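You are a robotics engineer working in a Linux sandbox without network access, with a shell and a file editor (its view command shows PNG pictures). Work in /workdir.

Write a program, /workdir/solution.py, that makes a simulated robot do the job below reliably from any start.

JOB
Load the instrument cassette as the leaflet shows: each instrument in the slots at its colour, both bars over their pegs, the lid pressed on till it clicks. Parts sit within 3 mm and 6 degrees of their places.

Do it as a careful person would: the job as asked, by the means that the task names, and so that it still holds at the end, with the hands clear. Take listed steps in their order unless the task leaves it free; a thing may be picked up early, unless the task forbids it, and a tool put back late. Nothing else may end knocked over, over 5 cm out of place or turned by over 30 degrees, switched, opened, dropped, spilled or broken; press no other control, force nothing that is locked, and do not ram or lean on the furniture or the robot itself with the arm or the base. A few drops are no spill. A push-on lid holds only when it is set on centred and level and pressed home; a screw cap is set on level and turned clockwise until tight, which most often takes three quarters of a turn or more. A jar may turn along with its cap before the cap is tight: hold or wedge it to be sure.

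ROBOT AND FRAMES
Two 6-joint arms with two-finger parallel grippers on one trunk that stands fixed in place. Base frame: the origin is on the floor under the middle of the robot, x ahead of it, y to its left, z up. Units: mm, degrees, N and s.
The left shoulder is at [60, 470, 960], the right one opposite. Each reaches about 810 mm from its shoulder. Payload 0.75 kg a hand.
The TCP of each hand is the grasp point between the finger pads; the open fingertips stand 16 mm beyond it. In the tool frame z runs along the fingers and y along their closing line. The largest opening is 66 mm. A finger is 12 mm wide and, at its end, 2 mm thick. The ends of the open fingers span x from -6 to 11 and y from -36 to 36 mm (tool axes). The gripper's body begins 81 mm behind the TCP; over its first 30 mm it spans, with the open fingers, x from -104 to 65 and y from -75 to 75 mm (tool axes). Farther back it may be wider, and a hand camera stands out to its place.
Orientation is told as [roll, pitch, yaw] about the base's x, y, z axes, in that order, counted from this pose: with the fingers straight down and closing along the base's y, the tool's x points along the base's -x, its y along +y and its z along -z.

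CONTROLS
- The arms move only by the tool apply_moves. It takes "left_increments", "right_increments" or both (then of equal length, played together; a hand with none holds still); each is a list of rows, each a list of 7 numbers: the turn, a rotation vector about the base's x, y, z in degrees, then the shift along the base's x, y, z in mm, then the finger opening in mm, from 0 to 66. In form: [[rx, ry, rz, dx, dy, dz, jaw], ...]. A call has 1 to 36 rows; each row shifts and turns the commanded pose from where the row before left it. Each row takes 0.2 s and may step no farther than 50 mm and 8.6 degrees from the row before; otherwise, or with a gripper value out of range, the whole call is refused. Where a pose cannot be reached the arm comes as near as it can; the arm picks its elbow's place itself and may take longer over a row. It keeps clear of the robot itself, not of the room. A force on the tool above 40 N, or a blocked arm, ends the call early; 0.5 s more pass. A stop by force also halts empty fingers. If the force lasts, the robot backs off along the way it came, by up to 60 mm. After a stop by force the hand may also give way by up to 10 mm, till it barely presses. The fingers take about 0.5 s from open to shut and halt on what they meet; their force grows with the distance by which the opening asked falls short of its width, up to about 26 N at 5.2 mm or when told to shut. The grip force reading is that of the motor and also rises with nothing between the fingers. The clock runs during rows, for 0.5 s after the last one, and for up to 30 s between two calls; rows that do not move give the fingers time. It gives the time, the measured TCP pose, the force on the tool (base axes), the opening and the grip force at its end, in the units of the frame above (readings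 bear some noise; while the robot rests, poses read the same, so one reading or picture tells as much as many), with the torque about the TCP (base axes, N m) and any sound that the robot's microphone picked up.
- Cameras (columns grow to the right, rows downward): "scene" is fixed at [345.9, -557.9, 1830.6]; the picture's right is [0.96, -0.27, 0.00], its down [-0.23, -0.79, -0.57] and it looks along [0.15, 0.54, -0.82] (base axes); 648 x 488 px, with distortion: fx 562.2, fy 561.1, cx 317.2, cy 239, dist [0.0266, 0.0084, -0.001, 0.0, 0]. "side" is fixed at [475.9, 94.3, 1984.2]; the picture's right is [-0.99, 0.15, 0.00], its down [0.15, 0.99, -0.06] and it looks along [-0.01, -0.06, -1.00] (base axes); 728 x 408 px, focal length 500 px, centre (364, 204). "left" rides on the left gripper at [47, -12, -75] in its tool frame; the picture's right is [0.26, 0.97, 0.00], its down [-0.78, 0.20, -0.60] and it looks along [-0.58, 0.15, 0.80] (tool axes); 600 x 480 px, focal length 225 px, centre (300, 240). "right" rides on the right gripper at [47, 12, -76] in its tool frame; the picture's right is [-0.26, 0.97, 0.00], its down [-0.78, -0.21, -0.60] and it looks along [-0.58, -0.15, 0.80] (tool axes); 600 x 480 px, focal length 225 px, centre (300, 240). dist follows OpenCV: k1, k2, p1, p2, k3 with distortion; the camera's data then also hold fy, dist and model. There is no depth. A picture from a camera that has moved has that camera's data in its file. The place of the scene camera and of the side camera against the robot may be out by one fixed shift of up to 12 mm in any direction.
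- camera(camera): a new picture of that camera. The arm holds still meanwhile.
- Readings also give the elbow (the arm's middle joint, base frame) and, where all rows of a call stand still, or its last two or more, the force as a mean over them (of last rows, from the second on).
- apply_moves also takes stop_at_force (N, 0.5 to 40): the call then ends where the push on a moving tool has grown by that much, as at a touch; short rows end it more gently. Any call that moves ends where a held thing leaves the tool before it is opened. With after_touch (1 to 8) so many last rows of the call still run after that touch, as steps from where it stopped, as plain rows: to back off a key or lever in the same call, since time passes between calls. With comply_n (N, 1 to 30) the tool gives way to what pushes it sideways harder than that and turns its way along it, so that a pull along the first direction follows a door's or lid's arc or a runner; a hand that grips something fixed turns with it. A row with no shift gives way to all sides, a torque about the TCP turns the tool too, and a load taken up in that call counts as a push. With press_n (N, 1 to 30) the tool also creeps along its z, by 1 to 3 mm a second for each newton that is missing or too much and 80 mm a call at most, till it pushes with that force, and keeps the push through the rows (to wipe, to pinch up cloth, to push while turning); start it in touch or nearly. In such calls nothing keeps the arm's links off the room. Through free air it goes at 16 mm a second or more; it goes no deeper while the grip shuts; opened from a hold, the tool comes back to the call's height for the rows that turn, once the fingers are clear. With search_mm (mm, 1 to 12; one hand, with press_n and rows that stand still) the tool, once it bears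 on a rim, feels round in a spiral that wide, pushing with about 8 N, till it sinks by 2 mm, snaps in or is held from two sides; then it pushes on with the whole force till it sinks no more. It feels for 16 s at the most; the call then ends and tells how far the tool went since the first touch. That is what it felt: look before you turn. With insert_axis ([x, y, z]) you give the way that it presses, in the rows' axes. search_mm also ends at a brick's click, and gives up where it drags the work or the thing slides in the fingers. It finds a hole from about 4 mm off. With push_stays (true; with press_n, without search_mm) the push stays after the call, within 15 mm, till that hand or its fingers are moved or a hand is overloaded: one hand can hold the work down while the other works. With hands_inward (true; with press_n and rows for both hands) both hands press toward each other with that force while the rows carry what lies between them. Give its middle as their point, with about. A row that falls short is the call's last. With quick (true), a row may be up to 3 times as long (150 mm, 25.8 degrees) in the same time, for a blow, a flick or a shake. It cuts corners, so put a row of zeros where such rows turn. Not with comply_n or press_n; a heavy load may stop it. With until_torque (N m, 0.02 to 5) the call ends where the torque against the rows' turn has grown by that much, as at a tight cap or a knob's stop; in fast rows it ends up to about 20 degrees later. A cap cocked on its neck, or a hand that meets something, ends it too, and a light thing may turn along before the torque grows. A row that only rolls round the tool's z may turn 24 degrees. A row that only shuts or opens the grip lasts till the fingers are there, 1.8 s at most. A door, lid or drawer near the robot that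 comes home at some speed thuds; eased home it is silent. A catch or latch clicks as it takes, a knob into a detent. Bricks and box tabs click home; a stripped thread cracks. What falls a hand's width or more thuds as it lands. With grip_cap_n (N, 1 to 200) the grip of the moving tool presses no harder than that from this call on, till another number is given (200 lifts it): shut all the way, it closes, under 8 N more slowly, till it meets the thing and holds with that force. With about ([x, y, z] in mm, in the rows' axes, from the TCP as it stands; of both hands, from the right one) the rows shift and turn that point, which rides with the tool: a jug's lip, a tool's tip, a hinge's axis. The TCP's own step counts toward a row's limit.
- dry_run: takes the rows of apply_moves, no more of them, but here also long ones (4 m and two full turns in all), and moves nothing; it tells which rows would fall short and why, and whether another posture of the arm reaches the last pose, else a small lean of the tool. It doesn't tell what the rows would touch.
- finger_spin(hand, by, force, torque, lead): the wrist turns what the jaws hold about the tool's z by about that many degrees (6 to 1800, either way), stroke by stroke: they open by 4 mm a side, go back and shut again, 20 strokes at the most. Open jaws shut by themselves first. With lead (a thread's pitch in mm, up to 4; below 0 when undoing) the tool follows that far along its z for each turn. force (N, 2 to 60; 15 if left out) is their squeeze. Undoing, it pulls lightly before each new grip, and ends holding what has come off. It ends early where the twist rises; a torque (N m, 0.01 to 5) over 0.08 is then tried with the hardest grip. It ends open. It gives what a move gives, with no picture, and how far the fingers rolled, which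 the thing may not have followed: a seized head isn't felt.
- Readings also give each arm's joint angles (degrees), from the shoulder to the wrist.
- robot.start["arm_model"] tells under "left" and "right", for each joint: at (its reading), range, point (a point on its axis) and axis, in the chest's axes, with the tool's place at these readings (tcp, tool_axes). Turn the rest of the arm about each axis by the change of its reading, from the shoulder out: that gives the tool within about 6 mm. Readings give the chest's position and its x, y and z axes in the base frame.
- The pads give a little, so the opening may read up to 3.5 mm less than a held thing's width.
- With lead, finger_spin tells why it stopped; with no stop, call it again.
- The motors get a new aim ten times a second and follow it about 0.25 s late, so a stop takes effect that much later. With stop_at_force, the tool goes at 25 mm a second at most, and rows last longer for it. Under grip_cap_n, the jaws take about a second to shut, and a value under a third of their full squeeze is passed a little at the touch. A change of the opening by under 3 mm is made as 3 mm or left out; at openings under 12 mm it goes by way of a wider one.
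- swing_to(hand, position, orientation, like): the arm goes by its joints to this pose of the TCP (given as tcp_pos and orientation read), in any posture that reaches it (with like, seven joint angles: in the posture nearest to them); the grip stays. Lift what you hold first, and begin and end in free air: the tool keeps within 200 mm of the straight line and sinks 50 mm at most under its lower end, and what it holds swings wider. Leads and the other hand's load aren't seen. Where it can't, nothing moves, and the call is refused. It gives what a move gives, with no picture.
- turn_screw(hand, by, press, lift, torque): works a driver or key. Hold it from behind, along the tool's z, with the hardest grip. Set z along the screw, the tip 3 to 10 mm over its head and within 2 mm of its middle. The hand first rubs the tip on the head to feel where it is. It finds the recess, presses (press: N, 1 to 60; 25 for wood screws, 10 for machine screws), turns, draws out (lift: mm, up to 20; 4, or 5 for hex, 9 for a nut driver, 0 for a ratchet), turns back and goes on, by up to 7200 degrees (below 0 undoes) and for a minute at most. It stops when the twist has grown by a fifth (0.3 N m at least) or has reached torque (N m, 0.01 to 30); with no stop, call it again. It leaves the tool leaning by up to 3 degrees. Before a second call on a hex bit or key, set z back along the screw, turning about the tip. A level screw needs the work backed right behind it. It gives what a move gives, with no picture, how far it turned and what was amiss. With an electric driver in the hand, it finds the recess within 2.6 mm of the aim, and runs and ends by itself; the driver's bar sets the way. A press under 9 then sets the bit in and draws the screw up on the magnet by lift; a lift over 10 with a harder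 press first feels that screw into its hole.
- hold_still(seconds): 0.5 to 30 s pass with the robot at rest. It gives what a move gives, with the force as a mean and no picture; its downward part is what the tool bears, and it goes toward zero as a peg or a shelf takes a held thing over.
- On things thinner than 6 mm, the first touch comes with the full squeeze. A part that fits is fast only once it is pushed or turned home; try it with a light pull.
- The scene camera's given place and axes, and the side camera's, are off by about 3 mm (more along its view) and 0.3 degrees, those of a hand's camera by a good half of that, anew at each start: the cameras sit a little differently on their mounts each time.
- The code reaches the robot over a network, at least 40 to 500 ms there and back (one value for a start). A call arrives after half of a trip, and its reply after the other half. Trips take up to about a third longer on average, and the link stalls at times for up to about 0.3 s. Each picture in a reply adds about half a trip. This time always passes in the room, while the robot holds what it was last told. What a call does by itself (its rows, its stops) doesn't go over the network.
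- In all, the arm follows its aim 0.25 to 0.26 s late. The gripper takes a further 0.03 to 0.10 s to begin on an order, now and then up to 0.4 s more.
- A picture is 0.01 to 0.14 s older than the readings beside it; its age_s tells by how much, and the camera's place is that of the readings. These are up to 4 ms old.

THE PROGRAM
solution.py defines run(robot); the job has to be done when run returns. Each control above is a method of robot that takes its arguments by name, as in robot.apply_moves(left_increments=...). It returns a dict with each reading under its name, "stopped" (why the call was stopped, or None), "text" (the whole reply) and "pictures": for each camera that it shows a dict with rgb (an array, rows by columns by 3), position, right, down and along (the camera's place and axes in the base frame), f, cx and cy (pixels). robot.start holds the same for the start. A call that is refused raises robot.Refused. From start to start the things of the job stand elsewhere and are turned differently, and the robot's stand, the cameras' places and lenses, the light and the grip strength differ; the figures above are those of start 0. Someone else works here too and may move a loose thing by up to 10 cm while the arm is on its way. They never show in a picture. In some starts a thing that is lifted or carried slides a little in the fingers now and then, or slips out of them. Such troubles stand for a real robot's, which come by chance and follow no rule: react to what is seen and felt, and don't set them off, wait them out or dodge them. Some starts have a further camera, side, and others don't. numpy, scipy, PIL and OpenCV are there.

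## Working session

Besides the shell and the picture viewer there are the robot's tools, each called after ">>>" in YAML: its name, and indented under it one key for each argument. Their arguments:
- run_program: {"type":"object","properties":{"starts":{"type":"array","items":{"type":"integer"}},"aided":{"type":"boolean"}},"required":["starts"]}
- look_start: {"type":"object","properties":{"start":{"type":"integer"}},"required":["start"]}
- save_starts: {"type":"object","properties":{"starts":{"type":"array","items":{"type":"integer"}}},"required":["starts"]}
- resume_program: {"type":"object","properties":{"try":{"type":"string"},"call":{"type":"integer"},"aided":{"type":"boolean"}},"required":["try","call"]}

Start 0 reads:
time_s: 0.0
left_tcp_pos: [301.4, 187.2, 1145.6]
left_orientation: [0.9, 0.7, -0.1]
left_wrist_force: [0.1, -0.6, 0.4]
left_moment: [0.02, -0.01, 0.03]
left_grip_width: 66.0
left_grip_force: 0.1
left_joint angles: [49.5, 6.0, 0.0, 65.9, 0.0, 109.3, 49.3]
left_elbow: [119.2, 400.9, 1251.9]
right_tcp_pos: [299.8, -470.9, 1155.2]
right_orientation: [0.0, 1.1, 0.1]
right_wrist_force: [-0.7, -0.3, -0.1]
right_moment: [-0.02, 0.02, -0.01]
right_grip_width: 66.0
right_grip_force: 0.0
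right_joint angles: [-0.2, -19.1, 0.0, 91.2, 0.0, 109.0, -0.3]
right_elbow: [18.1, -469.9, 1263.2]
chest position: [0.0, -0.1, 959.9]
chest axes: [[1.0, 0.0, 0.0], [0.0, 1.0, 0.0], [0.0, 0.0, 1.0]]
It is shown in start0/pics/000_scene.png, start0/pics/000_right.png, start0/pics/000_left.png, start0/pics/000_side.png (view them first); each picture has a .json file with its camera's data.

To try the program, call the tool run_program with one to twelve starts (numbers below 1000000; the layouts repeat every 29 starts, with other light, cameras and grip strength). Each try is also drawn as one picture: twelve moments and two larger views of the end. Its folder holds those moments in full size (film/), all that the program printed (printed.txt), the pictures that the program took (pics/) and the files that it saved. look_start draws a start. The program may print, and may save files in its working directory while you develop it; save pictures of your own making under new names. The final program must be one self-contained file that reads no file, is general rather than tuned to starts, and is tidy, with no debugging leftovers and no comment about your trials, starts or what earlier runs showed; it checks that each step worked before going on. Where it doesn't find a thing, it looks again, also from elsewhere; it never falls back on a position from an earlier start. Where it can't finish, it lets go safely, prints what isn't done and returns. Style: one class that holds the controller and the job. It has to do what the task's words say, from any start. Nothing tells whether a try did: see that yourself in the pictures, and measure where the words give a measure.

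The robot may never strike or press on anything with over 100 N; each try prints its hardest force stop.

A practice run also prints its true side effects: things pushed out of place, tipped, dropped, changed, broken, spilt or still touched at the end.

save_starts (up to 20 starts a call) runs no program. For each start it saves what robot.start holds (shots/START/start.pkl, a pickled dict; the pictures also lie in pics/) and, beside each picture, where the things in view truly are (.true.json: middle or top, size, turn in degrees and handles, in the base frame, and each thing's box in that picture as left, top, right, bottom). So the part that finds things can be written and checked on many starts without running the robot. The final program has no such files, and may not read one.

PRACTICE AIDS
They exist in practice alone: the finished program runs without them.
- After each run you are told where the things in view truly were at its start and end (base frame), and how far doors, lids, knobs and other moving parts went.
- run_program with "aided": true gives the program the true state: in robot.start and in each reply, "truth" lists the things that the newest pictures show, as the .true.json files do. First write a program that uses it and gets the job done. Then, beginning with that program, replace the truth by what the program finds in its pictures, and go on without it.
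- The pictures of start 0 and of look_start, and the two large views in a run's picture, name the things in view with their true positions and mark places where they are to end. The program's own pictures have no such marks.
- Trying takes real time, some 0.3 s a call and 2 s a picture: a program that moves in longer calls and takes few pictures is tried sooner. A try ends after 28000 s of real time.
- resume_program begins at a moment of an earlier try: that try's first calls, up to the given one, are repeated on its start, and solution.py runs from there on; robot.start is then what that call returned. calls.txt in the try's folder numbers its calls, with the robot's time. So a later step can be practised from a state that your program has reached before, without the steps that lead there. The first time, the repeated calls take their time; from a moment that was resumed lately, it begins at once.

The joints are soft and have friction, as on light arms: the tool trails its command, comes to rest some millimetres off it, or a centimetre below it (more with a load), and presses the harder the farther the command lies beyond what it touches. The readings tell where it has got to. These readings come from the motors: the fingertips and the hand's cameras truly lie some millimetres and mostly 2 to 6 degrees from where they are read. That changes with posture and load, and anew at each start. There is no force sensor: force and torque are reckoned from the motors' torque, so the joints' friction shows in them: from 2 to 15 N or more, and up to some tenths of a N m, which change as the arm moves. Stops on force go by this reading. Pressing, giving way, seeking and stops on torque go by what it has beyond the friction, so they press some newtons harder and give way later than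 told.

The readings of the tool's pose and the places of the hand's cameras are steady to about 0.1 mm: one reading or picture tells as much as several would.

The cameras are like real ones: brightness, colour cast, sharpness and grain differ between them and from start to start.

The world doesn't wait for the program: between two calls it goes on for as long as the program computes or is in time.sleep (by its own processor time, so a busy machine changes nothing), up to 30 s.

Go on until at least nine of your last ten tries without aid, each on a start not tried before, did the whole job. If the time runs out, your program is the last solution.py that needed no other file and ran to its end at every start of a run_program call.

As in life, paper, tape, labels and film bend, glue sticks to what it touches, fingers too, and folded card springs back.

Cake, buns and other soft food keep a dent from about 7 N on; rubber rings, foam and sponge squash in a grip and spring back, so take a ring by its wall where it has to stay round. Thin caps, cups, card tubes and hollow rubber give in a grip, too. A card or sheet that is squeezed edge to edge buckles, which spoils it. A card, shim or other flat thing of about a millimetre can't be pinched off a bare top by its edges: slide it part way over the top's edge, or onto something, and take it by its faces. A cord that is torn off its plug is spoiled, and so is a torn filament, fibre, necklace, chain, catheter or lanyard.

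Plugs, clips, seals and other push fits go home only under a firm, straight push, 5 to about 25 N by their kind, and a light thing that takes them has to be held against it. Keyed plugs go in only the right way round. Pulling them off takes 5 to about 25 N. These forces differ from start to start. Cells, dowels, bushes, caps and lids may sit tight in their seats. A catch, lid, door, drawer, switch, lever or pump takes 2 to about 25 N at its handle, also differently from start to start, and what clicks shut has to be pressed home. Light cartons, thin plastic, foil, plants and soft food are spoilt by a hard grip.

```bash
cd /workdir && ls -laR . | head -50 && cat start0/pics/*.json; nproc; free -g; python3 -c "import cv2, scipy, numpy; print(cv2.__version__, scipy.__version__, numpy.__version__)"
```

```text
.:
total 16
drwxr-xr-x  4 agent agent 4096 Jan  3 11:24 .
drwxr-xr-x 22 root  root  4096 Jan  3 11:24 ..
drwxr-xr-x  2 agent agent 4096 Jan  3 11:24 pics
drwxr-xr-x  3 agent agent 4096 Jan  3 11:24 start0

./pics:
total 8
drwxr-xr-x 2 agent agent 4096 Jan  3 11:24 .
drwxr-xr-x 4 agent agent 4096 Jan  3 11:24 ..

./start0:
total 12
drwxr-xr-x 3 agent agent 4096 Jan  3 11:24 .
drwxr-xr-x 4 agent agent 4096 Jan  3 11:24 ..
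drwxr-xr-x 2 agent agent 4096 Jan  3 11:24 pics

./start0/pics:
total 1720
drwxr-xr-x 2 agent agent   4096 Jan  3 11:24 .
drwxr-xr-x 3 agent agent   4096 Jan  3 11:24 ..
-rw-r--r-- 1 agent agent    196 Jan  1  1970 000_left.json
-rw-r--r-- 1 agent agent 422866 Jan  1  1970 000_left.png
-rw-r--r-- 1 agent agent    196 Jan  1  1970 000_right.json
-rw-r--r-- 1 agent agent 361641 Jan  1  1970 000_right.png
-rw-r--r-- 1 agent agent    268 Jan  1  1970 000_scene.json
-rw-r--r-- 1 agent agent 480731 Jan  1  1970 000_scene.png
-rw-r--r-- 1 agent agent    195 Jan  1  1970 000_side.json
-rw-r--r-- 1 agent agent 461395 Jan  1  1970 000_side.png
{"position": [254.1, 173.7, 1221.2], "right": [-0.2529, 0.9673, 0.0172], "down": [0.7842, 0.1945, 0.5892], "along": [0.5667, 0.1625, -0.8078], "f": 225.2, "cx": 300.0, "cy": 240.0, "age_s": 0.019}{"position": [254.2, -458.7, 1230.9], "right": [0.2546, 0.967, -0.0057], "down": [0.7877, -0.204, 0.5813], "along": [0.561, -0.1525, -0.8137], "f": 225.2, "cx": 300.0, "cy": 240.0, "age_s": 0.031}{"position": [345.9, -557.9, 1830.6], "right": [0.9618, -0.2739, 0.0], "down": [-0.2258, -0.793, -0.5659], "along": [0.155, 0.5442, -0.8245], "f": 562.2, "cx": 317.2, "cy": 239.0, "fy": 561.1, "dist": [0.0266, 0.0084, -0.001, 0.0, 0], "model": "radial", "age_s": 0.06}{"position": [475.9, 94.3, 1984.2], "right": [-0.9884, 0.1519, 0.0], "down": [0.1516, 0.9866, -0.0606], "along": [-0.0092, -0.0599, -0.9982], "f": 500.0, "cx": 364.0, "cy": 204.0, "age_s": 0.111}2
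               total        used        free      shared  buff/cache   available
Mem:               3           0           3           0           0           3
Swap:              0           0           0
4.12.0 1.16.1 2.3.5
```

View /workdir/start0/pics/000_scene.png

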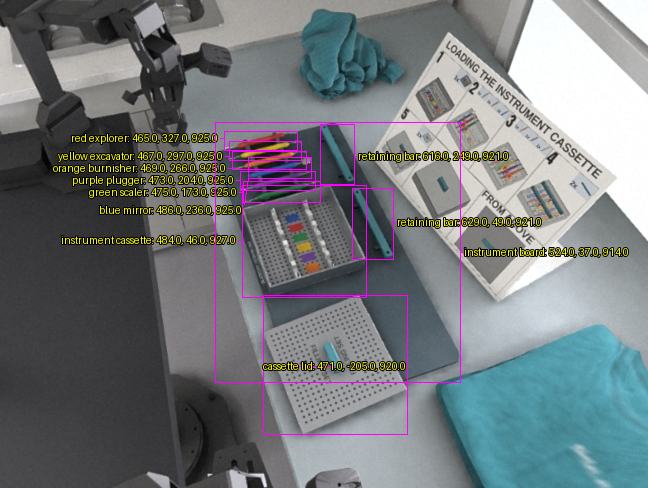

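View /workdir/start0/pics/000_right.png

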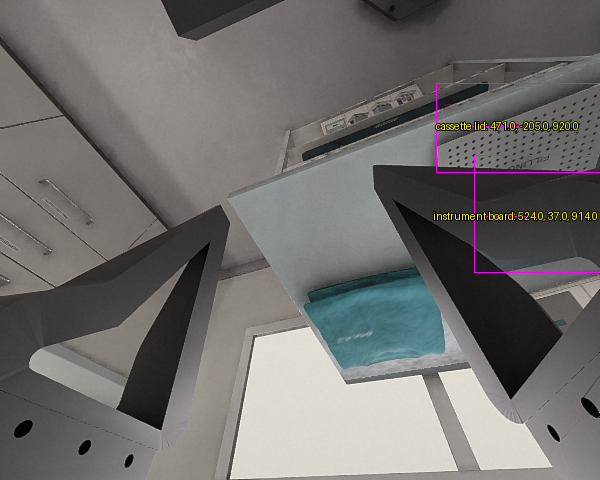

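View /workdir/start0/pics/000_left.png

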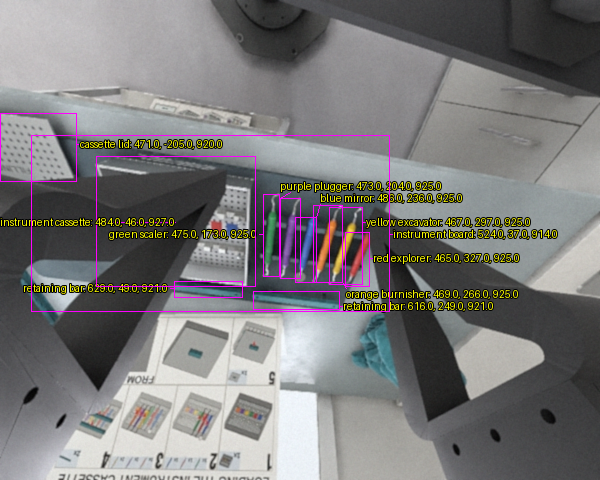

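View /workdir/start0/pics/000_side.png

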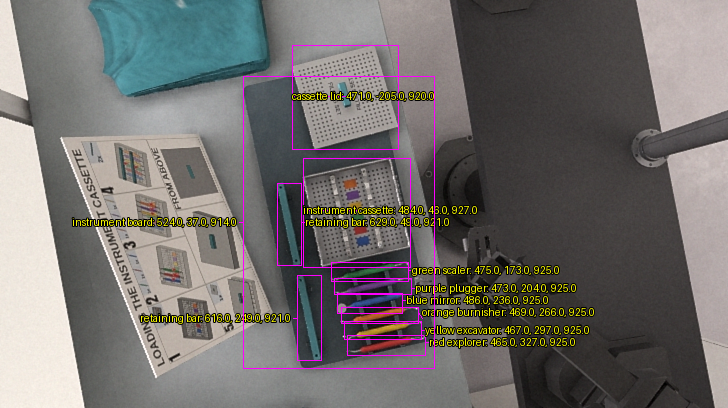

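>>> save_starts:
  starts: [0,1,2,3,4,5,6,7,8,9,10,11,12,13,14,15,16,17,18,19]

```text
shots/0: start.pkl, pics/000_scene.true.json, pics/000_right.true.json, pics/000_left.true.json, pics/000_side.true.json
shots/1: start.pkl, pics/000_scene.true.json, pics/000_right.true.json, pics/000_left.true.json, pics/000_side.true.json
shots/2: start.pkl, pics/000_scene.true.json, pics/000_right.true.json, pics/000_left.true.json, pics/000_side.true.json
shots/3: start.pkl, pics/000_scene.true.json, pics/000_right.true.json, pics/000_left.true.json, pics/000_side.true.json
shots/4: start.pkl, pics/000_scene.true.json, pics/000_right.true.json, pics/000_left.true.json, pics/000_side.true.json
shots/5: start.pkl, pics/000_scene.true.json, pics/000_right.true.json, pics/000_left.true.json, pics/000_side.true.json
shots/6: start.pkl, pics/000_scene.true.json, pics/000_right.true.json, pics/000_left.true.json, pics/000_side.true.json
shots/7: start.pkl, pics/000_scene.true.json, pics/000_right.true.json, pics/000_left.true.json, pics/000_side.true.json
shots/8: start.pkl, pics/000_scene.true.json, pics/000_right.true.json, pics/000_left.true.json, pics/000_side.true.json
shots/9: start.pkl, pics/000_scene.true.json, pics/000_right.true.json, pics/000_left.true.json, pics/000_side.true.json
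shots/10: start.pkl, pics/000_scene.true.json, pics/000_right.true.json, pics/000_left.true.json, pics/000_side.true.json
shots/11: start.pkl, pics/000_scene.true.json, pics/000_right.true.json, pics/000_left.true.json, pics/000_side.true.json
shots/12: start.pkl, pics/000_scene.true.json, pics/000_right.true.json, pics/000_left.true.json, pics/000_side.true.json
shots/13: start.pkl, pics/000_scene.true.json, pics/000_right.true.json, pics/000_left.true.json, pics/000_side.true.json
shots/14: start.pkl, pics/000_scene.true.json, pics/000_right.true.json, pics/000_left.true.json, pics/000_side.true.json
shots/15: start.pkl, pics/000_scene.true.json, pics/000_right.true.json, pics/000_left.true.json, pics/000_side.true.json
shots/16: start.pkl, pics/000_scene.true.json, pics/000_right.true.json, pics/000_left.true.json, pics/000_side.true.json
shots/17: start.pkl, pics/000_scene.true.json, pics/000_right.true.json, pics/000_left.true.json, pics/000_side.true.json
shots/18: start.pkl, pics/000_scene.true.json, pics/000_right.true.json, pics/000_left.true.json, pics/000_side.true.json
shots/19: start.pkl, pics/000_scene.true.json, pics/000_right.true.json, pics/000_left.true.json, pics/000_side.true.json
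```

>>> look_start:
  start: 1

```text
time_s: 0.0
left_tcp_pos: [378.4, 357.5, 1122.7]
left_orientation: [0.5, 1.0, -0.1]
left_wrist_force: [-0.1, 0.2, -0.3]
left_moment: [0.0, 0.04, 0.0]
left_grip_width: 65.9
left_grip_force: 0.0
left_joint angles: [19.5, -2.2, 0.0, 80.6, -0.1, 102.8, 19.3]
left_elbow: [105.2, 454.1, 1262.0]
right_tcp_pos: [300.0, -470.1, 1155.6]
right_orientation: [0.0, 1.0, -0.2]
right_wrist_force: [-0.9, 0.8, -0.1]
right_moment: [0.0, -0.02, 0.0]
right_grip_width: 65.9
right_grip_force: 0.1
right_joint angles: [0.0, -19.1, 0.0, 91.1, 0.0, 109.0, 0.2]
right_elbow: [18.0, -470.1, 1263.0]
chest position: [-0.2, 0.1, 960.0]
chest axes: [[1.0, 0.0, 0.0], [0.0, 1.0, 0.0], [0.0, 0.0, 1.0]]
pictures: runs/002_start1/pics/000_scene.png, runs/002_start1/pics/000_right.png, runs/002_start1/pics/000_left.png, runs/002_start1/pics/000_side.png
```

```bash
cd /workdir && ls shots/0 shots/0/pics && cat shots/0/pics/000_scene.true.json && python3 -c "
import pickle
s=pickle.load(open('shots/0/start.pkl','rb'))
for k,v in s.items():
    if k!='pictures': print(k,':',v)
for k,v in s['pictures'].items(): print(k,{a:(b if a!='rgb' else b.shape) for a,b in v.items()})
"
```

```text
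shots/0:
pics
start.pkl

shots/0/pics:
000_left.json
000_left.png
000_left.true.json
000_right.json
000_right.png
000_right.true.json
000_scene.json
000_scene.png
000_scene.true.json
000_side.json
000_side.png
000_side.true.json
{"time_s": 0.0, "things": [{"name": "blue mirror", "centre": [486.0, 236.0, 925.0], "size": [20.0, 138.0, 11.0], "yaw": -86.0, "tilt": 9, "foot_top_z": [918.0, 932.0], "box": [248, 157, 311, 178]}, {"name": "red explorer", "centre": [465.0, 327.0, 925.0], "size": [13.0, 164.0, 11.0], "yaw": -86.0, "tilt": 10, "foot_top_z": [918.0, 931.0], "box": [224, 131, 297, 150]}, {"name": "green scaler", "centre": [475.0, 173.0, 925.0], "size": [12.0, 164.0, 11.0], "yaw": -86.0, "tilt": 9, "foot_top_z": [919.0, 931.0], "box": [243, 181, 320, 202]}, {"name": "yellow excavator", "centre": [467.0, 297.0, 925.0], "size": [11.0, 160.0, 11.0], "yaw": -86.0, "tilt": 10, "foot_top_z": [919.0, 931.0], "box": [229, 141, 301, 160]}, {"name": "purple plugger", "centre": [473.0, 204.0, 925.0], "size": [12.0, 162.0, 11.0], "yaw": -86.0, "tilt": 9, "foot_top_z": [918.0, 931.0], "box": [240, 171, 315, 190]}, {"name": "orange burnisher", "centre": [469.0, 266.0, 925.0], "size": [11.0, 158.0, 11.0], "yaw": -86.0, "tilt": 9, "foot_top_z": [919.0, 931.0], "box": [232, 151, 306, 169]}, {"name": "retaining bar", "centre": [616.0, 249.0, 921.0], "size": [176.0, 14.0, 10.0], "yaw": -86.0, "tilt": 0, "foot_top_z": [916.0, 926.0], "box": [320, 124, 354, 184]}, {"name": "retaining bar", "centre": [629.0, 49.0, 921.0], "size": [176.0, 14.0, 10.0], "yaw": -86.0, "tilt": 0, "foot_top_z": [916.0, 926.0], "box": [352, 188, 393, 259]}, {"name": "cassette lid", "centre": [471.0, -205.0, 920.0], "size": [190.0, 186.0, 28.0], "yaw": -83.0, "tilt": 3, "foot_top_z": [899.0, 940.0], "box": [263,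 295, 407, 434]}, {"name": "instrument cassette", "centre": [484.0, 46.0, 927.0], "size": [190.0, 186.0, 38.0], "yaw": -86.0, "tilt": 0, "foot_top_z": [908.0, 946.0], "box": [242, 185, 366, 297]}, {"name": "instrument board", "centre": [524.0, 37.0, 914.0], "size": [620.0, 290.0, 29.0], "yaw": -86.0, "tilt": 0, "foot_top_z": [900.0, 928.0], "box": [215, 122, 460, 382]}]}stopped : None
text : time_s: 0.0
left_tcp_pos: [301.4, 187.2, 1145.6]
left_orientation: [0.9, 0.7, -0.1]
left_wrist_force: [0.1, -0.6, 0.4]
left_moment: [0.02, -0.01, 0.03]
left_grip_width: 66.0
left_grip_force: 0.1
left_joint angles: [49.5, 6.0, 0.0, 65.9, 0.0, 109.3, 49.3]
left_elbow: [119.2, 400.9, 1251.9]
right_tcp_pos: [299.8, -470.9, 1155.2]
right_orientation: [0.0, 1.1, 0.1]
right_wrist_force: [-0.7, -0.3, -0.1]
right_moment: [-0.02, 0.02, -0.01]
right_grip_width: 66.0
right_grip_force: 0.0
right_joint angles: [-0.2, -19.1, 0.0, 91.2, 0.0, 109.0, -0.3]
right_elbow: [18.1, -469.9, 1263.2]
chest position: [0.0, -0.1, 959.9]
chest axes: [[1.0, 0.0, 0.0], [0.0, 1.0, 0.0], [0.0, 0.0, 1.0]]
time_s : 0.0
left_tcp_pos : [301.4, 187.2, 1145.6]
left_orientation : [0.9, 0.7, -0.1]
left_wrist_force : [0.1, -0.6, 0.4]
left_moment : [0.02, -0.01, 0.03]
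left_grip_width : 66.0
left_grip_force : 0.1
left_joint angles : [49.5, 6.0, 0.0, 65.9, 0.0, 109.3, 49.3]
left_elbow : [119.2, 400.9, 1251.9]
right_tcp_pos : [299.8, -470.9, 1155.2]
right_orientation : [0.0, 1.1, 0.1]
right_wrist_force : [-0.7, -0.3, -0.1]
right_moment : [-0.02, 0.02, -0.01]
right_grip_width : 66.0
right_grip_force : 0.0
right_joint angles : [-0.2, -19.1, 0.0, 91.2, 0.0, 109.0, -0.3]
right_elbow : [18.1, -469.9, 1263.2]
chest position : [0.0, -0.1, 959.9]
chest axes : [[1.0, 0.0, 0.0], [0.0, 1.0, 0.0], [0.0, 0.0, 1.0]]
arm_model : {'left': {'at': [49.51, 6.03, 0.01, 65.87, 0.0, 109.29, 49.31], 'range': [[-175.0, 175.0], [-104.0, 70.0], [0.0, 0.0], [2.0, 178.0], [-175.0, 175.0], [-105.0, 126.0], [-175.0, 175.0]], 'point': [[60.0, 470.0, -48.1], [60.0, 470.0, 0.0], [60.0, 470.0, 0.0], [118.9, 401.0, 292.1], [242.3, 256.4, 354.2], [304.0, 184.1, 385.3], [302.6, 185.8, 280.6]], 'axis': [[0.0, 0.0, -1.0], [0.7605, 0.6493, 0.0], [0.0, 0.0, 0.0], [0.7605, 0.6493, 0.0], [-0.6171, 0.7229, -0.3107], [0.7605, 0.6493, 0.0], [0.0134, -0.0157, 0.9998]], 'slides': [False, False, False, False, False, False, False], 'tcp': [301.4, 187.3, 185.6], 'tool_axes': [[-0.9999, 0.0026, 0.0127], [0.0028, 0.9999, 0.0157], [-0.0126, 0.0157, -0.9998]]}, 'right': {'at': [-0.18, -19.07, 0.0, 91.22, 0.03, 109.02, -0.31], 'range': [[-175.0, 175.0], [-104.0, 70.0], [0.0, 0.0], [2.0, 178.0], [-175.0, 175.0], [-105.0, 126.0], [-175.0, 175.0]], 'point': [[60.0, -470.0, -48.0], [60.0, -470.0, 0.0], [60.0, -470.0, 0.0], [18.3, -469.9, 303.0], [208.7, -470.5, 364.3], [303.8, -470.8, 394.9], [301.7, -470.7, 290.2]], 'axis': [[0.0, 0.0, 1.0], [0.0031, 1.0, 0.0], [0.0, 0.0, 0.0], [0.0031, 1.0, 0.0], [0.9519, -0.003, 0.3065], [0.003, 1.0, 0.0004], [-0.0205, 0.0005, -0.9998]], 'slides': [False, False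, False, False, False, False, False], 'tcp': [299.8, -470.7, 195.2], 'tool_axes': [[-0.9998, -0.0016, 0.0197], [-0.0016, 1.0, 0.0005], [-0.0197, 0.0005, -0.9998]]}}
scene {'position': array([ 345.9, -557.9, 1830.6]), 'right': array([ 0.9618, -0.2739,  0.    ]), 'down': array([-0.2258, -0.793 , -0.5659]), 'along': array([ 0.155 ,  0.5442, -0.8245]), 'f': 562.2, 'cx': 317.2, 'cy': 239.0, 'fy': 561.1, 'dist': array([ 0.0266,  0.0084, -0.001 ,  0.    ,  0.    ]), 'model': 'radial', 'age_s': 0.06, 'rgb': (488, 648, 3)}
right {'position': array([ 254.2, -458.7, 1230.9]), 'right': array([ 0.2546,  0.967 , -0.0057]), 'down': array([ 0.7877, -0.204 ,  0.5813]), 'along': array([ 0.561 , -0.1525, -0.8137]), 'f': 225.2, 'cx': 300.0, 'cy': 240.0, 'age_s': 0.031, 'rgb': (480, 600, 3)}
left {'position': array([ 254.1,  173.7, 1221.2]), 'right': array([-0.2529,  0.9673,  0.0172]), 'down': array([0.7842, 0.1945, 0.5892]), 'along': array([ 0.5667,  0.1625, -0.8078]), 'f': 225.2, 'cx': 300.0, 'cy': 240.0, 'age_s': 0.019, 'rgb': (480, 600, 3)}
side {'position': array([ 475.9,   94.3, 1984.2]), 'right': array([-0.9884,  0.1519,  0.    ]), 'down': array([ 0.1516,  0.9866, -0.0606]), 'along': array([-0.0092, -0.0599, -0.9982]), 'f': 500.0, 'cx': 364.0, 'cy': 204.0, 'age_s': 0.111, 'rgb': (408, 728, 3)}
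```

>>> save_starts:
  starts: [20,21,22,23,24,25,26,27,28,29,30,31,32,33,34,35,36,37,38,39]

```text
shots/20: start.pkl, pics/000_scene.true.json, pics/000_right.true.json, pics/000_left.true.json, pics/000_side.true.json
shots/21: start.pkl, pics/000_scene.true.json, pics/000_right.true.json, pics/000_left.true.json, pics/000_side.true.json
shots/22: start.pkl, pics/000_scene.true.json, pics/000_right.true.json, pics/000_left.true.json, pics/000_side.true.json
shots/23: start.pkl, pics/000_scene.true.json, pics/000_right.true.json, pics/000_left.true.json, pics/000_side.true.json
shots/24: start.pkl, pics/000_scene.true.json, pics/000_right.true.json, pics/000_left.true.json, pics/000_side.true.json
shots/25: start.pkl, pics/000_scene.true.json, pics/000_right.true.json, pics/000_left.true.json, pics/000_side.true.json
shots/26: start.pkl, pics/000_scene.true.json, pics/000_right.true.json, pics/000_left.true.json, pics/000_side.true.json
shots/27: start.pkl, pics/000_scene.true.json, pics/000_right.true.json, pics/000_left.true.json, pics/000_side.true.json
shots/28: start.pkl, pics/000_scene.true.json, pics/000_right.true.json, pics/000_left.true.json, pics/000_side.true.json
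shots/29: start.pkl, pics/000_scene.true.json, pics/000_right.true.json, pics/000_left.true.json, pics/000_side.true.json
shots/30: start.pkl, pics/000_scene.true.json, pics/000_right.true.json, pics/000_left.true.json, pics/000_side.true.json
shots/31: start.pkl, pics/000_scene.true.json, pics/000_right.true.json, pics/000_left.true.json, pics/000_side.true.json
shots/32: start.pkl, pics/000_scene.true.json, pics/000_right.true.json, pics/000_left.true.json, pics/000_side.true.json
shots/33: start.pkl, pics/000_scene.true.json, pics/000_right.true.json, pics/000_left.true.json, pics/000_side.true.json
shots/34: start.pkl, pics/000_scene.true.json, pics/000_right.true.json, pics/000_left.true.json, pics/000_side.true.json
shots/35: start.pkl, pics/000_scene.true.json, pics/000_right.true.json, pics/000_left.true.json, pics/000_side.true.json
shots/36: start.pkl, pics/000_scene.true.json, pics/000_right.true.json, pics/000_left.true.json, pics/000_side.true.json
shots/37: start.pkl, pics/000_scene.true.json, pics/000_right.true.json, pics/000_left.true.json, pics/000_side.true.json
shots/38: start.pkl, pics/000_scene.true.json, pics/000_right.true.json, pics/000_left.true.json, pics/000_side.true.json
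shots/39: start.pkl, pics/000_scene.true.json, pics/000_right.true.json, pics/000_left.true.json, pics/000_side.true.json
```

View /workdir/runs/002_start1/pics/000_scene.png

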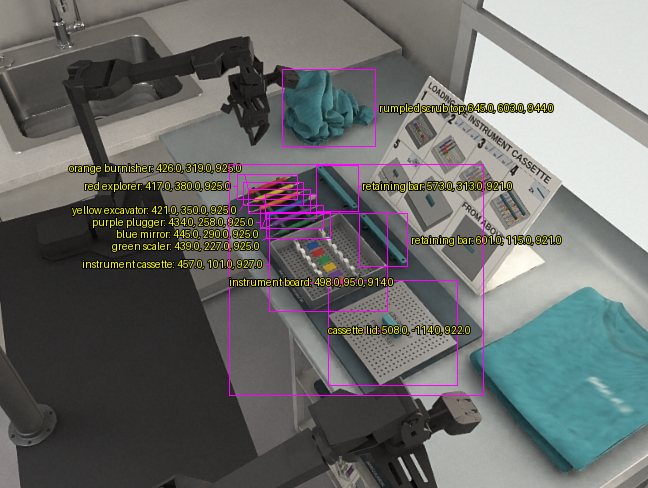

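```bash
cd /workdir && cat > tab.py <<'E'
import pickle,json,glob,numpy as np
for s in range(40):
    st=pickle.load(open(f'shots/{s}/start.pkl','rb'))
    T={}
    for c in st['pictures']:
        for t in json.load(open(f'shots/{s}/pics/000_{c}.true.json'))['things']:
            T[(t['name'],tuple(t['centre']))]=t
    cas=[t for k,t in T.items() if k[0]=='instrument cassette'][0]
    bd=[t for k,t in T.items() if k[0]=='instrument board'][0]
    a=np.radians(bd['yaw']+90); R=np.array([[np.cos(a),np.sin(a)],[-np.sin(a),np.cos(a)]])
    def loc(t): 
        p=R@(np.array(t['centre'][:2])-bd['centre'][:2]); return f"({p[0]:.0f},{p[1]:.0f},{t['centre'][2]:.0f},{t['yaw']-bd['yaw']:.0f})"
    print(s,list(st['pictures']),'L',st['left_tcp_pos'],'R',st['right_tcp_pos'],'scene',st['pictures']['scene']['position'],st['pictures']['scene']['f'])
    print('   board',bd['centre'],bd['yaw'],' '.join(k[0].split()[0 if k[0].split()[0] not in('instrument','cassette','retaining') else 1]+loc(t) for k,t in sorted(T.items()) if k[0]!='instrument board'))
E
python3 tab.py
```

```text
0 ['scene', 'right', 'left', 'side'] L [301.4, 187.2, 1145.6] R [299.8, -470.9, 1155.2] scene [ 345.9 -557.9 1830.6] 562.2
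   board [524.0, 37.0, 914.0] -86.0 blue(-24,201,925,0) lid(-70,-238,920,3) green(-39,139,925,0) cassette(-39,12,927,0) orange(-39,232,925,0) purple(-39,170,925,0) red(-39,293,925,0) bar(107,205,921,0) bar(106,5,921,0) yellow(-39,263,925,0)
1 ['scene', 'right', 'left', 'side'] L [378.4, 357.5, 1122.7] R [300.0, -470.1, 1155.6] scene [  79.2 -779.7 2035.9] 664.6Traceback (most recent call last):
  File "/workdir/tab.py", line 14, in <module>
    print('   board',bd['centre'],bd['yaw'],' '.join(k[0].split()[0 if k[0].split()[0] not in('instrument','cassette','retaining') else 1]+loc(t) for k,t in sorted(T.items()) if k[0]!='instrument board'))
                                            ~~~~~~~~^^^^^^^^^^^^^^^^^^^^^^^^^^^^^^^^^^^^^^^^^^^^^^^^^^^^^^^^^^^^^^^^^^^^^^^^^^^^^^^^^^^^^^^^^^^^^^^^^^^^^^^^^^^^^^^^^^^^^^^^^^^^^^^^^^^^^^^^^^^^^^^^^^^^^^^
  File "/workdir/tab.py", line 14, in <genexpr>
    print('   board',bd['centre'],bd['yaw'],' '.join(k[0].split()[0 if k[0].split()[0] not in('instrument','cassette','retaining') else 1]+loc(t) for k,t in sorted(T.items()) if k[0]!='instrument board'))
                                                                                                                                           ~~~^^^
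  File "/workdir/tab.py", line 12, in loc
    p=R@(np.array(t['centre'][:2])-bd['centre'][:2]); return f"({p[0]:.0f},{p[1]:.0f},{t['centre'][2]:.0f},{t['yaw']-bd['yaw']:.0f})"
                                                                                                            ~^^^^^^^
KeyError: 'yaw'
```

```bash
cd /workdir && sed -i "s/t\['yaw'\]-bd/t.get('yaw',0)-bd/" tab.py && python3 tab.py
```

```text
0 ['scene', 'right', 'left', 'side'] L [301.4, 187.2, 1145.6] R [299.8, -470.9, 1155.2] scene [ 345.9 -557.9 1830.6] 562.2
   board [524.0, 37.0, 914.0] -86.0 blue(-24,201,925,0) lid(-70,-238,920,3) green(-39,139,925,0) cassette(-39,12,927,0) orange(-39,232,925,0) purple(-39,170,925,0) red(-39,293,925,0) bar(107,205,921,0) bar(106,5,921,0) yellow(-39,263,925,0)
1 ['scene', 'right', 'left', 'side'] L [378.4, 357.5, 1122.7] R [300.0, -470.1, 1155.6] scene [  79.2 -779.7 2035.9] 664.6
   board [498.0, 95.0, 914.0] -82.0 blue(-25,200,925,0) lid(-19,-208,922,0) green(-40,139,925,0) cassette(-40,12,927,0) orange(-40,232,925,0) purple(-41,170,925,0) red(-41,293,925,0) bar(105,205,921,0) bar(105,5,921,0) rumpled(216,483,944,82) yellow(-41,263,925,0)
2 ['scene', 'right', 'left', 'side'] L [281.4, 215.8, 1154.0] R [285.1, -46.3, 1121.3] scene [ 397.9  544.6 1717.9] 597.8
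   board [461.0, 29.0, 914.0] -93.0 blue(-27,201,925,0) lid(-19,-209,922,0) green(-40,138,925,0) cassette(-40,12,927,0) orange(-41,231,925,0) purple(-41,169,925,0) red(-41,293,925,0) bar(105,5,921,0) bar(104,206,921,0) yellow(-42,262,925,0)
3 ['scene', 'right', 'left', 'side'] L [322.4, 268.1, 1122.9] R [300.0, -470.7, 1155.1] scene [  10.4 -349.9 1813. ] 624.8
   board [515.0, 47.0, 914.0] -96.0 blue(-26,200,925,0) lid(-18,-209,922,0) green(-41,139,925,0) cassette(-39,12,927,0) orange(-40,231,925,0) purple(-41,170,925,0) red(-41,293,925,0) bar(105,5,921,0) bar(104,205,921,0) yellow(-41,262,925,0)
4 ['scene', 'right', 'left', 'side'] L [275.9, 315.7, 1163.3] R [300.0, -471.0, 1155.4] scene [ 128.1 -746.6 2092.8] 664.6
   board [512.0, 114.0, 914.0] -78.0 blue(-26,201,925,0) lid(-21,-209,922,0) green(-40,138,925,0) cassette(-40,12,927,0) orange(-41,232,925,0) purple(-41,169,925,0) red(-40,294,925,0) bar(105,205,921,0) bar(104,4,921,0) yellow(-40,262,925,0)
5 ['scene', 'right', 'left', 'side'] L [329.2, 398.4, 1123.0] R [300.4, -469.7, 1155.7] scene [ 382.6 -789.8 1590. ] 664.6
   board [500.0, 112.0, 914.0] -78.0 blue(-27,200,925,0) lid(-18,-210,922,0) green(-41,139,925,0) cassette(-39,11,927,0) orange(-42,231,925,0) purple(-41,169,925,0) red(-42,293,925,0) bar(104,205,921,0) bar(105,5,921,0) rumpled(214,483,944,78) yellow(-41,262,925,0)
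6 ['scene', 'right', 'left', 'side'] L [300.9, 292.5, 1157.0] R [300.2, -469.9, 1155.7] scene [ 292.9 -636.5 1757.8] 664.6
   board [489.0, 98.0, 914.0] -80.0 blue(-24,201,925,0) lid(-22,-208,922,0) green(-39,139,925,0) cassette(-40,12,927,0) orange(-39,232,925,0) purple(-39,170,925,0) red(-39,294,925,0) bar(105,205,921,0) bar(104,5,921,0) yellow(-39,264,925,0)
7 ['scene', 'right', 'left', 'side'] L [273.2, 225.3, 1160.4] R [300.0, -470.2, 1155.6] scene [  92.8 -466.7 1784.5] 618.4
   board [509.0, 19.0, 914.0] -86.0 blue(-26,200,925,0) lid(-20,-209,922,0) green(-41,138,925,0) cassette(-40,12,927,0) orange(-41,231,925,0) purple(-41,169,925,0) red(-42,293,925,0) bar(104,205,921,0) bar(105,5,921,0) yellow(-42,263,925,0)
8 ['scene', 'right', 'left', 'side'] L [327.6, 261.0, 1122.8] R [300.0, -470.9, 1155.8] scene [ 315.  -776.7 1616.3] 664.6
   board [540.0, 113.0, 914.0] -75.0 blue(-25,200,925,0) lid(-21,-209,922,0) green(-39,139,925,0) cassette(-40,12,927,0) orange(-39,232,925,0) purple(-39,170,925,0) red(-39,294,925,0) bar(106,205,921,0) bar(105,4,921,0) yellow(-39,263,925,0)
9 ['scene', 'right', 'left', 'side'] L [287.1, 209.1, 1122.4] R [300.3, -470.0, 1155.7] scene [-112.  -663.5 2046.5] 664.6
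   board [469.0, 14.0, 914.0] -97.0 blue(-27,200,925,0) lid(-18,-209,922,0) folded(256,-476,929,2) folded(261,-472,909,-1) green(-41,138,925,0) cassette(-40,11,927,0) orange(-42,232,925,0) purple(-41,169,925,0) red(-42,293,925,0) bar(105,6,921,0) bar(104,206,921,0) yellow(-42,262,925,0)
10 ['scene', 'right', 'left', 'side'] L [304.9, 180.3, 1122.3] R [300.3, -471.3, 1155.9] scene [ 154.9 -546.4 1802.3] 626.9
   board [511.0, 26.0, 914.0] -93.0 blue(-25,201,925,0) lid(-22,-209,922,0) green(-39,139,925,0) cassette(-41,12,927,0) orange(-38,231,925,0) purple(-39,170,925,0) red(-38,293,925,0) bar(105,3,921,0) bar(106,204,921,0) yellow(-39,262,925,0)
11 ['scene', 'right', 'left', 'side'] L [331.4, 379.1, 1123.2] R [300.1, -470.2, 1155.4] scene [ 319.2 -779.5 1607.5] 664.6
   board [549.0, 124.0, 914.0] -83.0 blue(-24,200,925,0) lid(-22,-209,922,0) green(-39,139,925,0) cassette(-40,12,927,0) orange(-38,231,925,0) purple(-39,170,925,0) red(-37,294,925,0) bar(107,204,921,0) bar(105,3,921,0) yellow(-38,263,925,0)
12 ['scene', 'right', 'left', 'side'] L [313.9, 278.1, 1147.3] R [300.1, -470.7, 1155.6] scene [ 131.5 -521.1 1806.1] 618.0
   board [479.0, 31.0, 914.0] -93.0 blue(-24,201,925,0) lid(-21,-208,922,0) green(-38,139,925,0) cassette(-40,12,927,0) orange(-38,232,925,0) purple(-39,170,925,0) red(-37,294,925,0) bar(106,5,921,0) bar(106,205,921,0) yellow(-38,263,925,0)
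13 ['scene', 'right', 'left', 'side'] L [281.0, 216.7, 1122.8] R [300.1, -469.3, 1155.1] scene [ 311.6  473.3 1791.2] 498.9
   board [521.0, 18.0, 914.0] -101.0 blue(-25,201,925,0) lid(-21,-209,922,0) folded(251,-478,929,1) folded(256,-474,909,-1) green(-40,139,925,0) cassette(-40,13,927,0) orange(-40,233,925,0) purple(-40,170,925,0) red(-40,294,925,0) bar(105,5,921,0) bar(105,206,921,0) yellow(-40,263,925,0)
14 ['scene', 'right', 'left', 'side'] L [287.9, 305.4, 1168.9] R [299.8, -470.2, 1155.8] scene [ 344.7 -744.1 1658.3] 664.6
   board [510.0, 108.0, 914.0] -80.0 blue(-24,200,925,0) lid(-81,-235,920,82) green(-38,139,925,0) cassette(-40,12,927,0) orange(-38,232,925,0) purple(-38,169,925,0) red(-38,294,925,0) bar(107,204,921,0) bar(105,4,921,0) yellow(-38,263,925,0)
15 ['scene', 'right', 'left', 'side'] L [312.0, 279.0, 1154.9] R [300.3, -469.8, 1155.8] scene [ -70.5 -427.9 1748.2] 664.6
   board [449.0, 101.0, 914.0] -86.0 blue(-24,201,925,0) lid(-21,-208,922,0) green(-39,139,925,0) cassette(-40,13,927,0) orange(-39,232,925,0) purple(-39,170,925,0) red(-39,294,925,0) bar(107,205,921,0) bar(106,5,921,0) yellow(-39,263,925,0)
16 ['scene', 'right', 'left', 'side'] L [302.9, 183.8, 1122.2] R [270.5, -102.3, 1121.4] scene [ 164.4  474.8 1691.3] 630.7
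   board [501.0, -17.0, 914.0] -97.0 blue(-27,200,925,0) lid(-18,-209,922,0) green(-41,138,925,0) cassette(-40,11,927,0) orange(-42,232,925,0) purple(-41,169,925,0) red(-42,293,925,0) bar(105,6,921,0) bar(104,206,921,0) yellow(-42,262,925,0)
17 ['scene', 'right', 'left', 'side'] L [308.3, 284.0, 1143.4] R [283.2, -55.4, 1120.9] scene [ 219.6 -557.2 1573.8] 552.7
   board [528.0, 45.0, 914.0] -96.0 blue(-25,200,925,0) lid(-20,-208,922,0) green(-40,139,925,0) cassette(-39,12,927,0) orange(-39,232,925,0) purple(-40,170,925,0) red(-40,294,925,0) bar(105,5,921,0) bar(105,205,921,0) yellow(-40,263,925,0)
18 ['scene', 'right', 'left', 'side'] L [303.4, 335.8, 1123.2] R [300.0, -469.4, 1155.6] scene [ -47.4 -511.2 1677.4] 650.3
   board [505.0, 101.0, 914.0] -80.0 blue(-25,200,925,0) lid(-70,-246,920,178) green(-39,139,925,0) cassette(-40,12,927,0) orange(-39,231,925,0) purple(-40,170,925,0) red(-40,293,925,0) bar(105,205,921,0) bar(104,5,921,0) yellow(-39,263,925,0)
19 ['scene', 'right', 'left', 'side'] L [321.4, 268.2, 1122.8] R [278.6, -77.4, 1120.9] scene [ 869.7  166.1 1747.2] 550.0
   board [450.0, 13.0, 914.0] -94.0 blue(-24,201,925,0) lid(-21,-209,922,0) green(-40,140,925,0) cassette(-40,12,927,0) orange(-39,232,925,0) purple(-39,171,925,0) red(-39,294,925,0) bar(105,4,921,0) bar(106,205,921,0) yellow(-38,263,925,0)
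20 ['scene', 'right', 'left', 'side'] L [296.6, 195.1, 1122.5] R [299.9, -470.3, 1155.0] scene [   6.6 -549.7 1709.9] 557.0
   board [489.0, -6.0, 914.0] -95.0 blue(-26,201,925,0) lid(-19,-209,922,0) green(-40,138,925,0) cassette(-39,12,927,0) orange(-40,231,925,0) purple(-40,169,925,0) red(-41,294,925,0) bar(105,5,921,0) bar(105,205,921,0) yellow(-40,263,925,0)
21 ['scene', 'right', 'left', 'side'] L [323.1, 266.5, 1122.8] R [283.8, -52.6, 1122.8] scene [ 311.9  515.6 1739.1] 600.4
   board [478.0, 44.0, 914.0] -92.0 blue(-25,200,925,0) lid(-19,-209,922,0) green(-40,139,925,0) cassette(-39,12,927,0) orange(-40,232,925,0) purple(-40,170,925,0) red(-40,294,925,0) bar(106,5,921,0) bar(105,205,921,0) yellow(-40,263,925,0)
22 ['scene', 'right', 'left', 'side'] L [319.8, 271.0, 1123.1] R [300.0, -470.6, 1155.4] scene [ -71.9 -731.6 2044.9] 664.6
   board [469.0, 32.0, 914.0] -97.0 blue(-26,200,925,0) lid(-80,-205,922,5) folded(255,-477,929,2) folded(261,-473,909,-1) green(-40,138,925,0) cassette(-40,11,927,0) orange(-40,231,925,0) purple(-41,169,925,0) red(-41,293,925,0) bar(105,5,921,0) bar(105,205,921,0) yellow(-41,262,925,0)Traceback (most recent call last):
  File "/workdir/tab.py", line 8, in <module>
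    cas=[t for k,t in T.items() if k[0]=='instrument cassette'][0]
        ~~~~~~~~~~~~~~~~~~~~~~~~~~~~~~~~~~~~~~~~~~~~~~~~~~~~~~~^^^
IndexError: list index out of range
```

```bash
cd /workdir && sed -i "/^    cas=/d; s/range(40)/range(23,40)/" tab.py && python3 tab.py; cat > mont.py <<'E'
import pickle,sys,numpy as np,cv2
cam=sys.argv[1]; ss=list(map(int,sys.argv[3:]))
ims=[]
for s in ss:
    st=pickle.load(open(f'shots/{s}/start.pkl','rb'))
    if cam not in st['pictures']: continue
    im=st['pictures'][cam]['rgb'][:,:,::-1].copy(); cv2.putText(im,str(s),(5,25),0,0.9,(0,255,255),2); ims.append(im)
while len(ims)%3: ims.append(ims[0]*0)
cv2.imwrite(sys.argv[2],np.vstack([np.hstack(ims[i:i+3]) for i in range(0,len(ims),3)]))
E
mkdir -p v; python3 mont.py scene v/m1.png 2 5 13 14 18 19 22 23 24
```

```text
Traceback (most recent call last):
  File "/workdir/tab.py", line 8, in <module>
    bd=[t for k,t in T.items() if k[0]=='instrument board'][0]
       ~~~~~~~~~~~~~~~~~~~~~~~~~~~~~~~~~~~~~~~~~~~~~~~~~~~~^^^
IndexError: list index out of range
```

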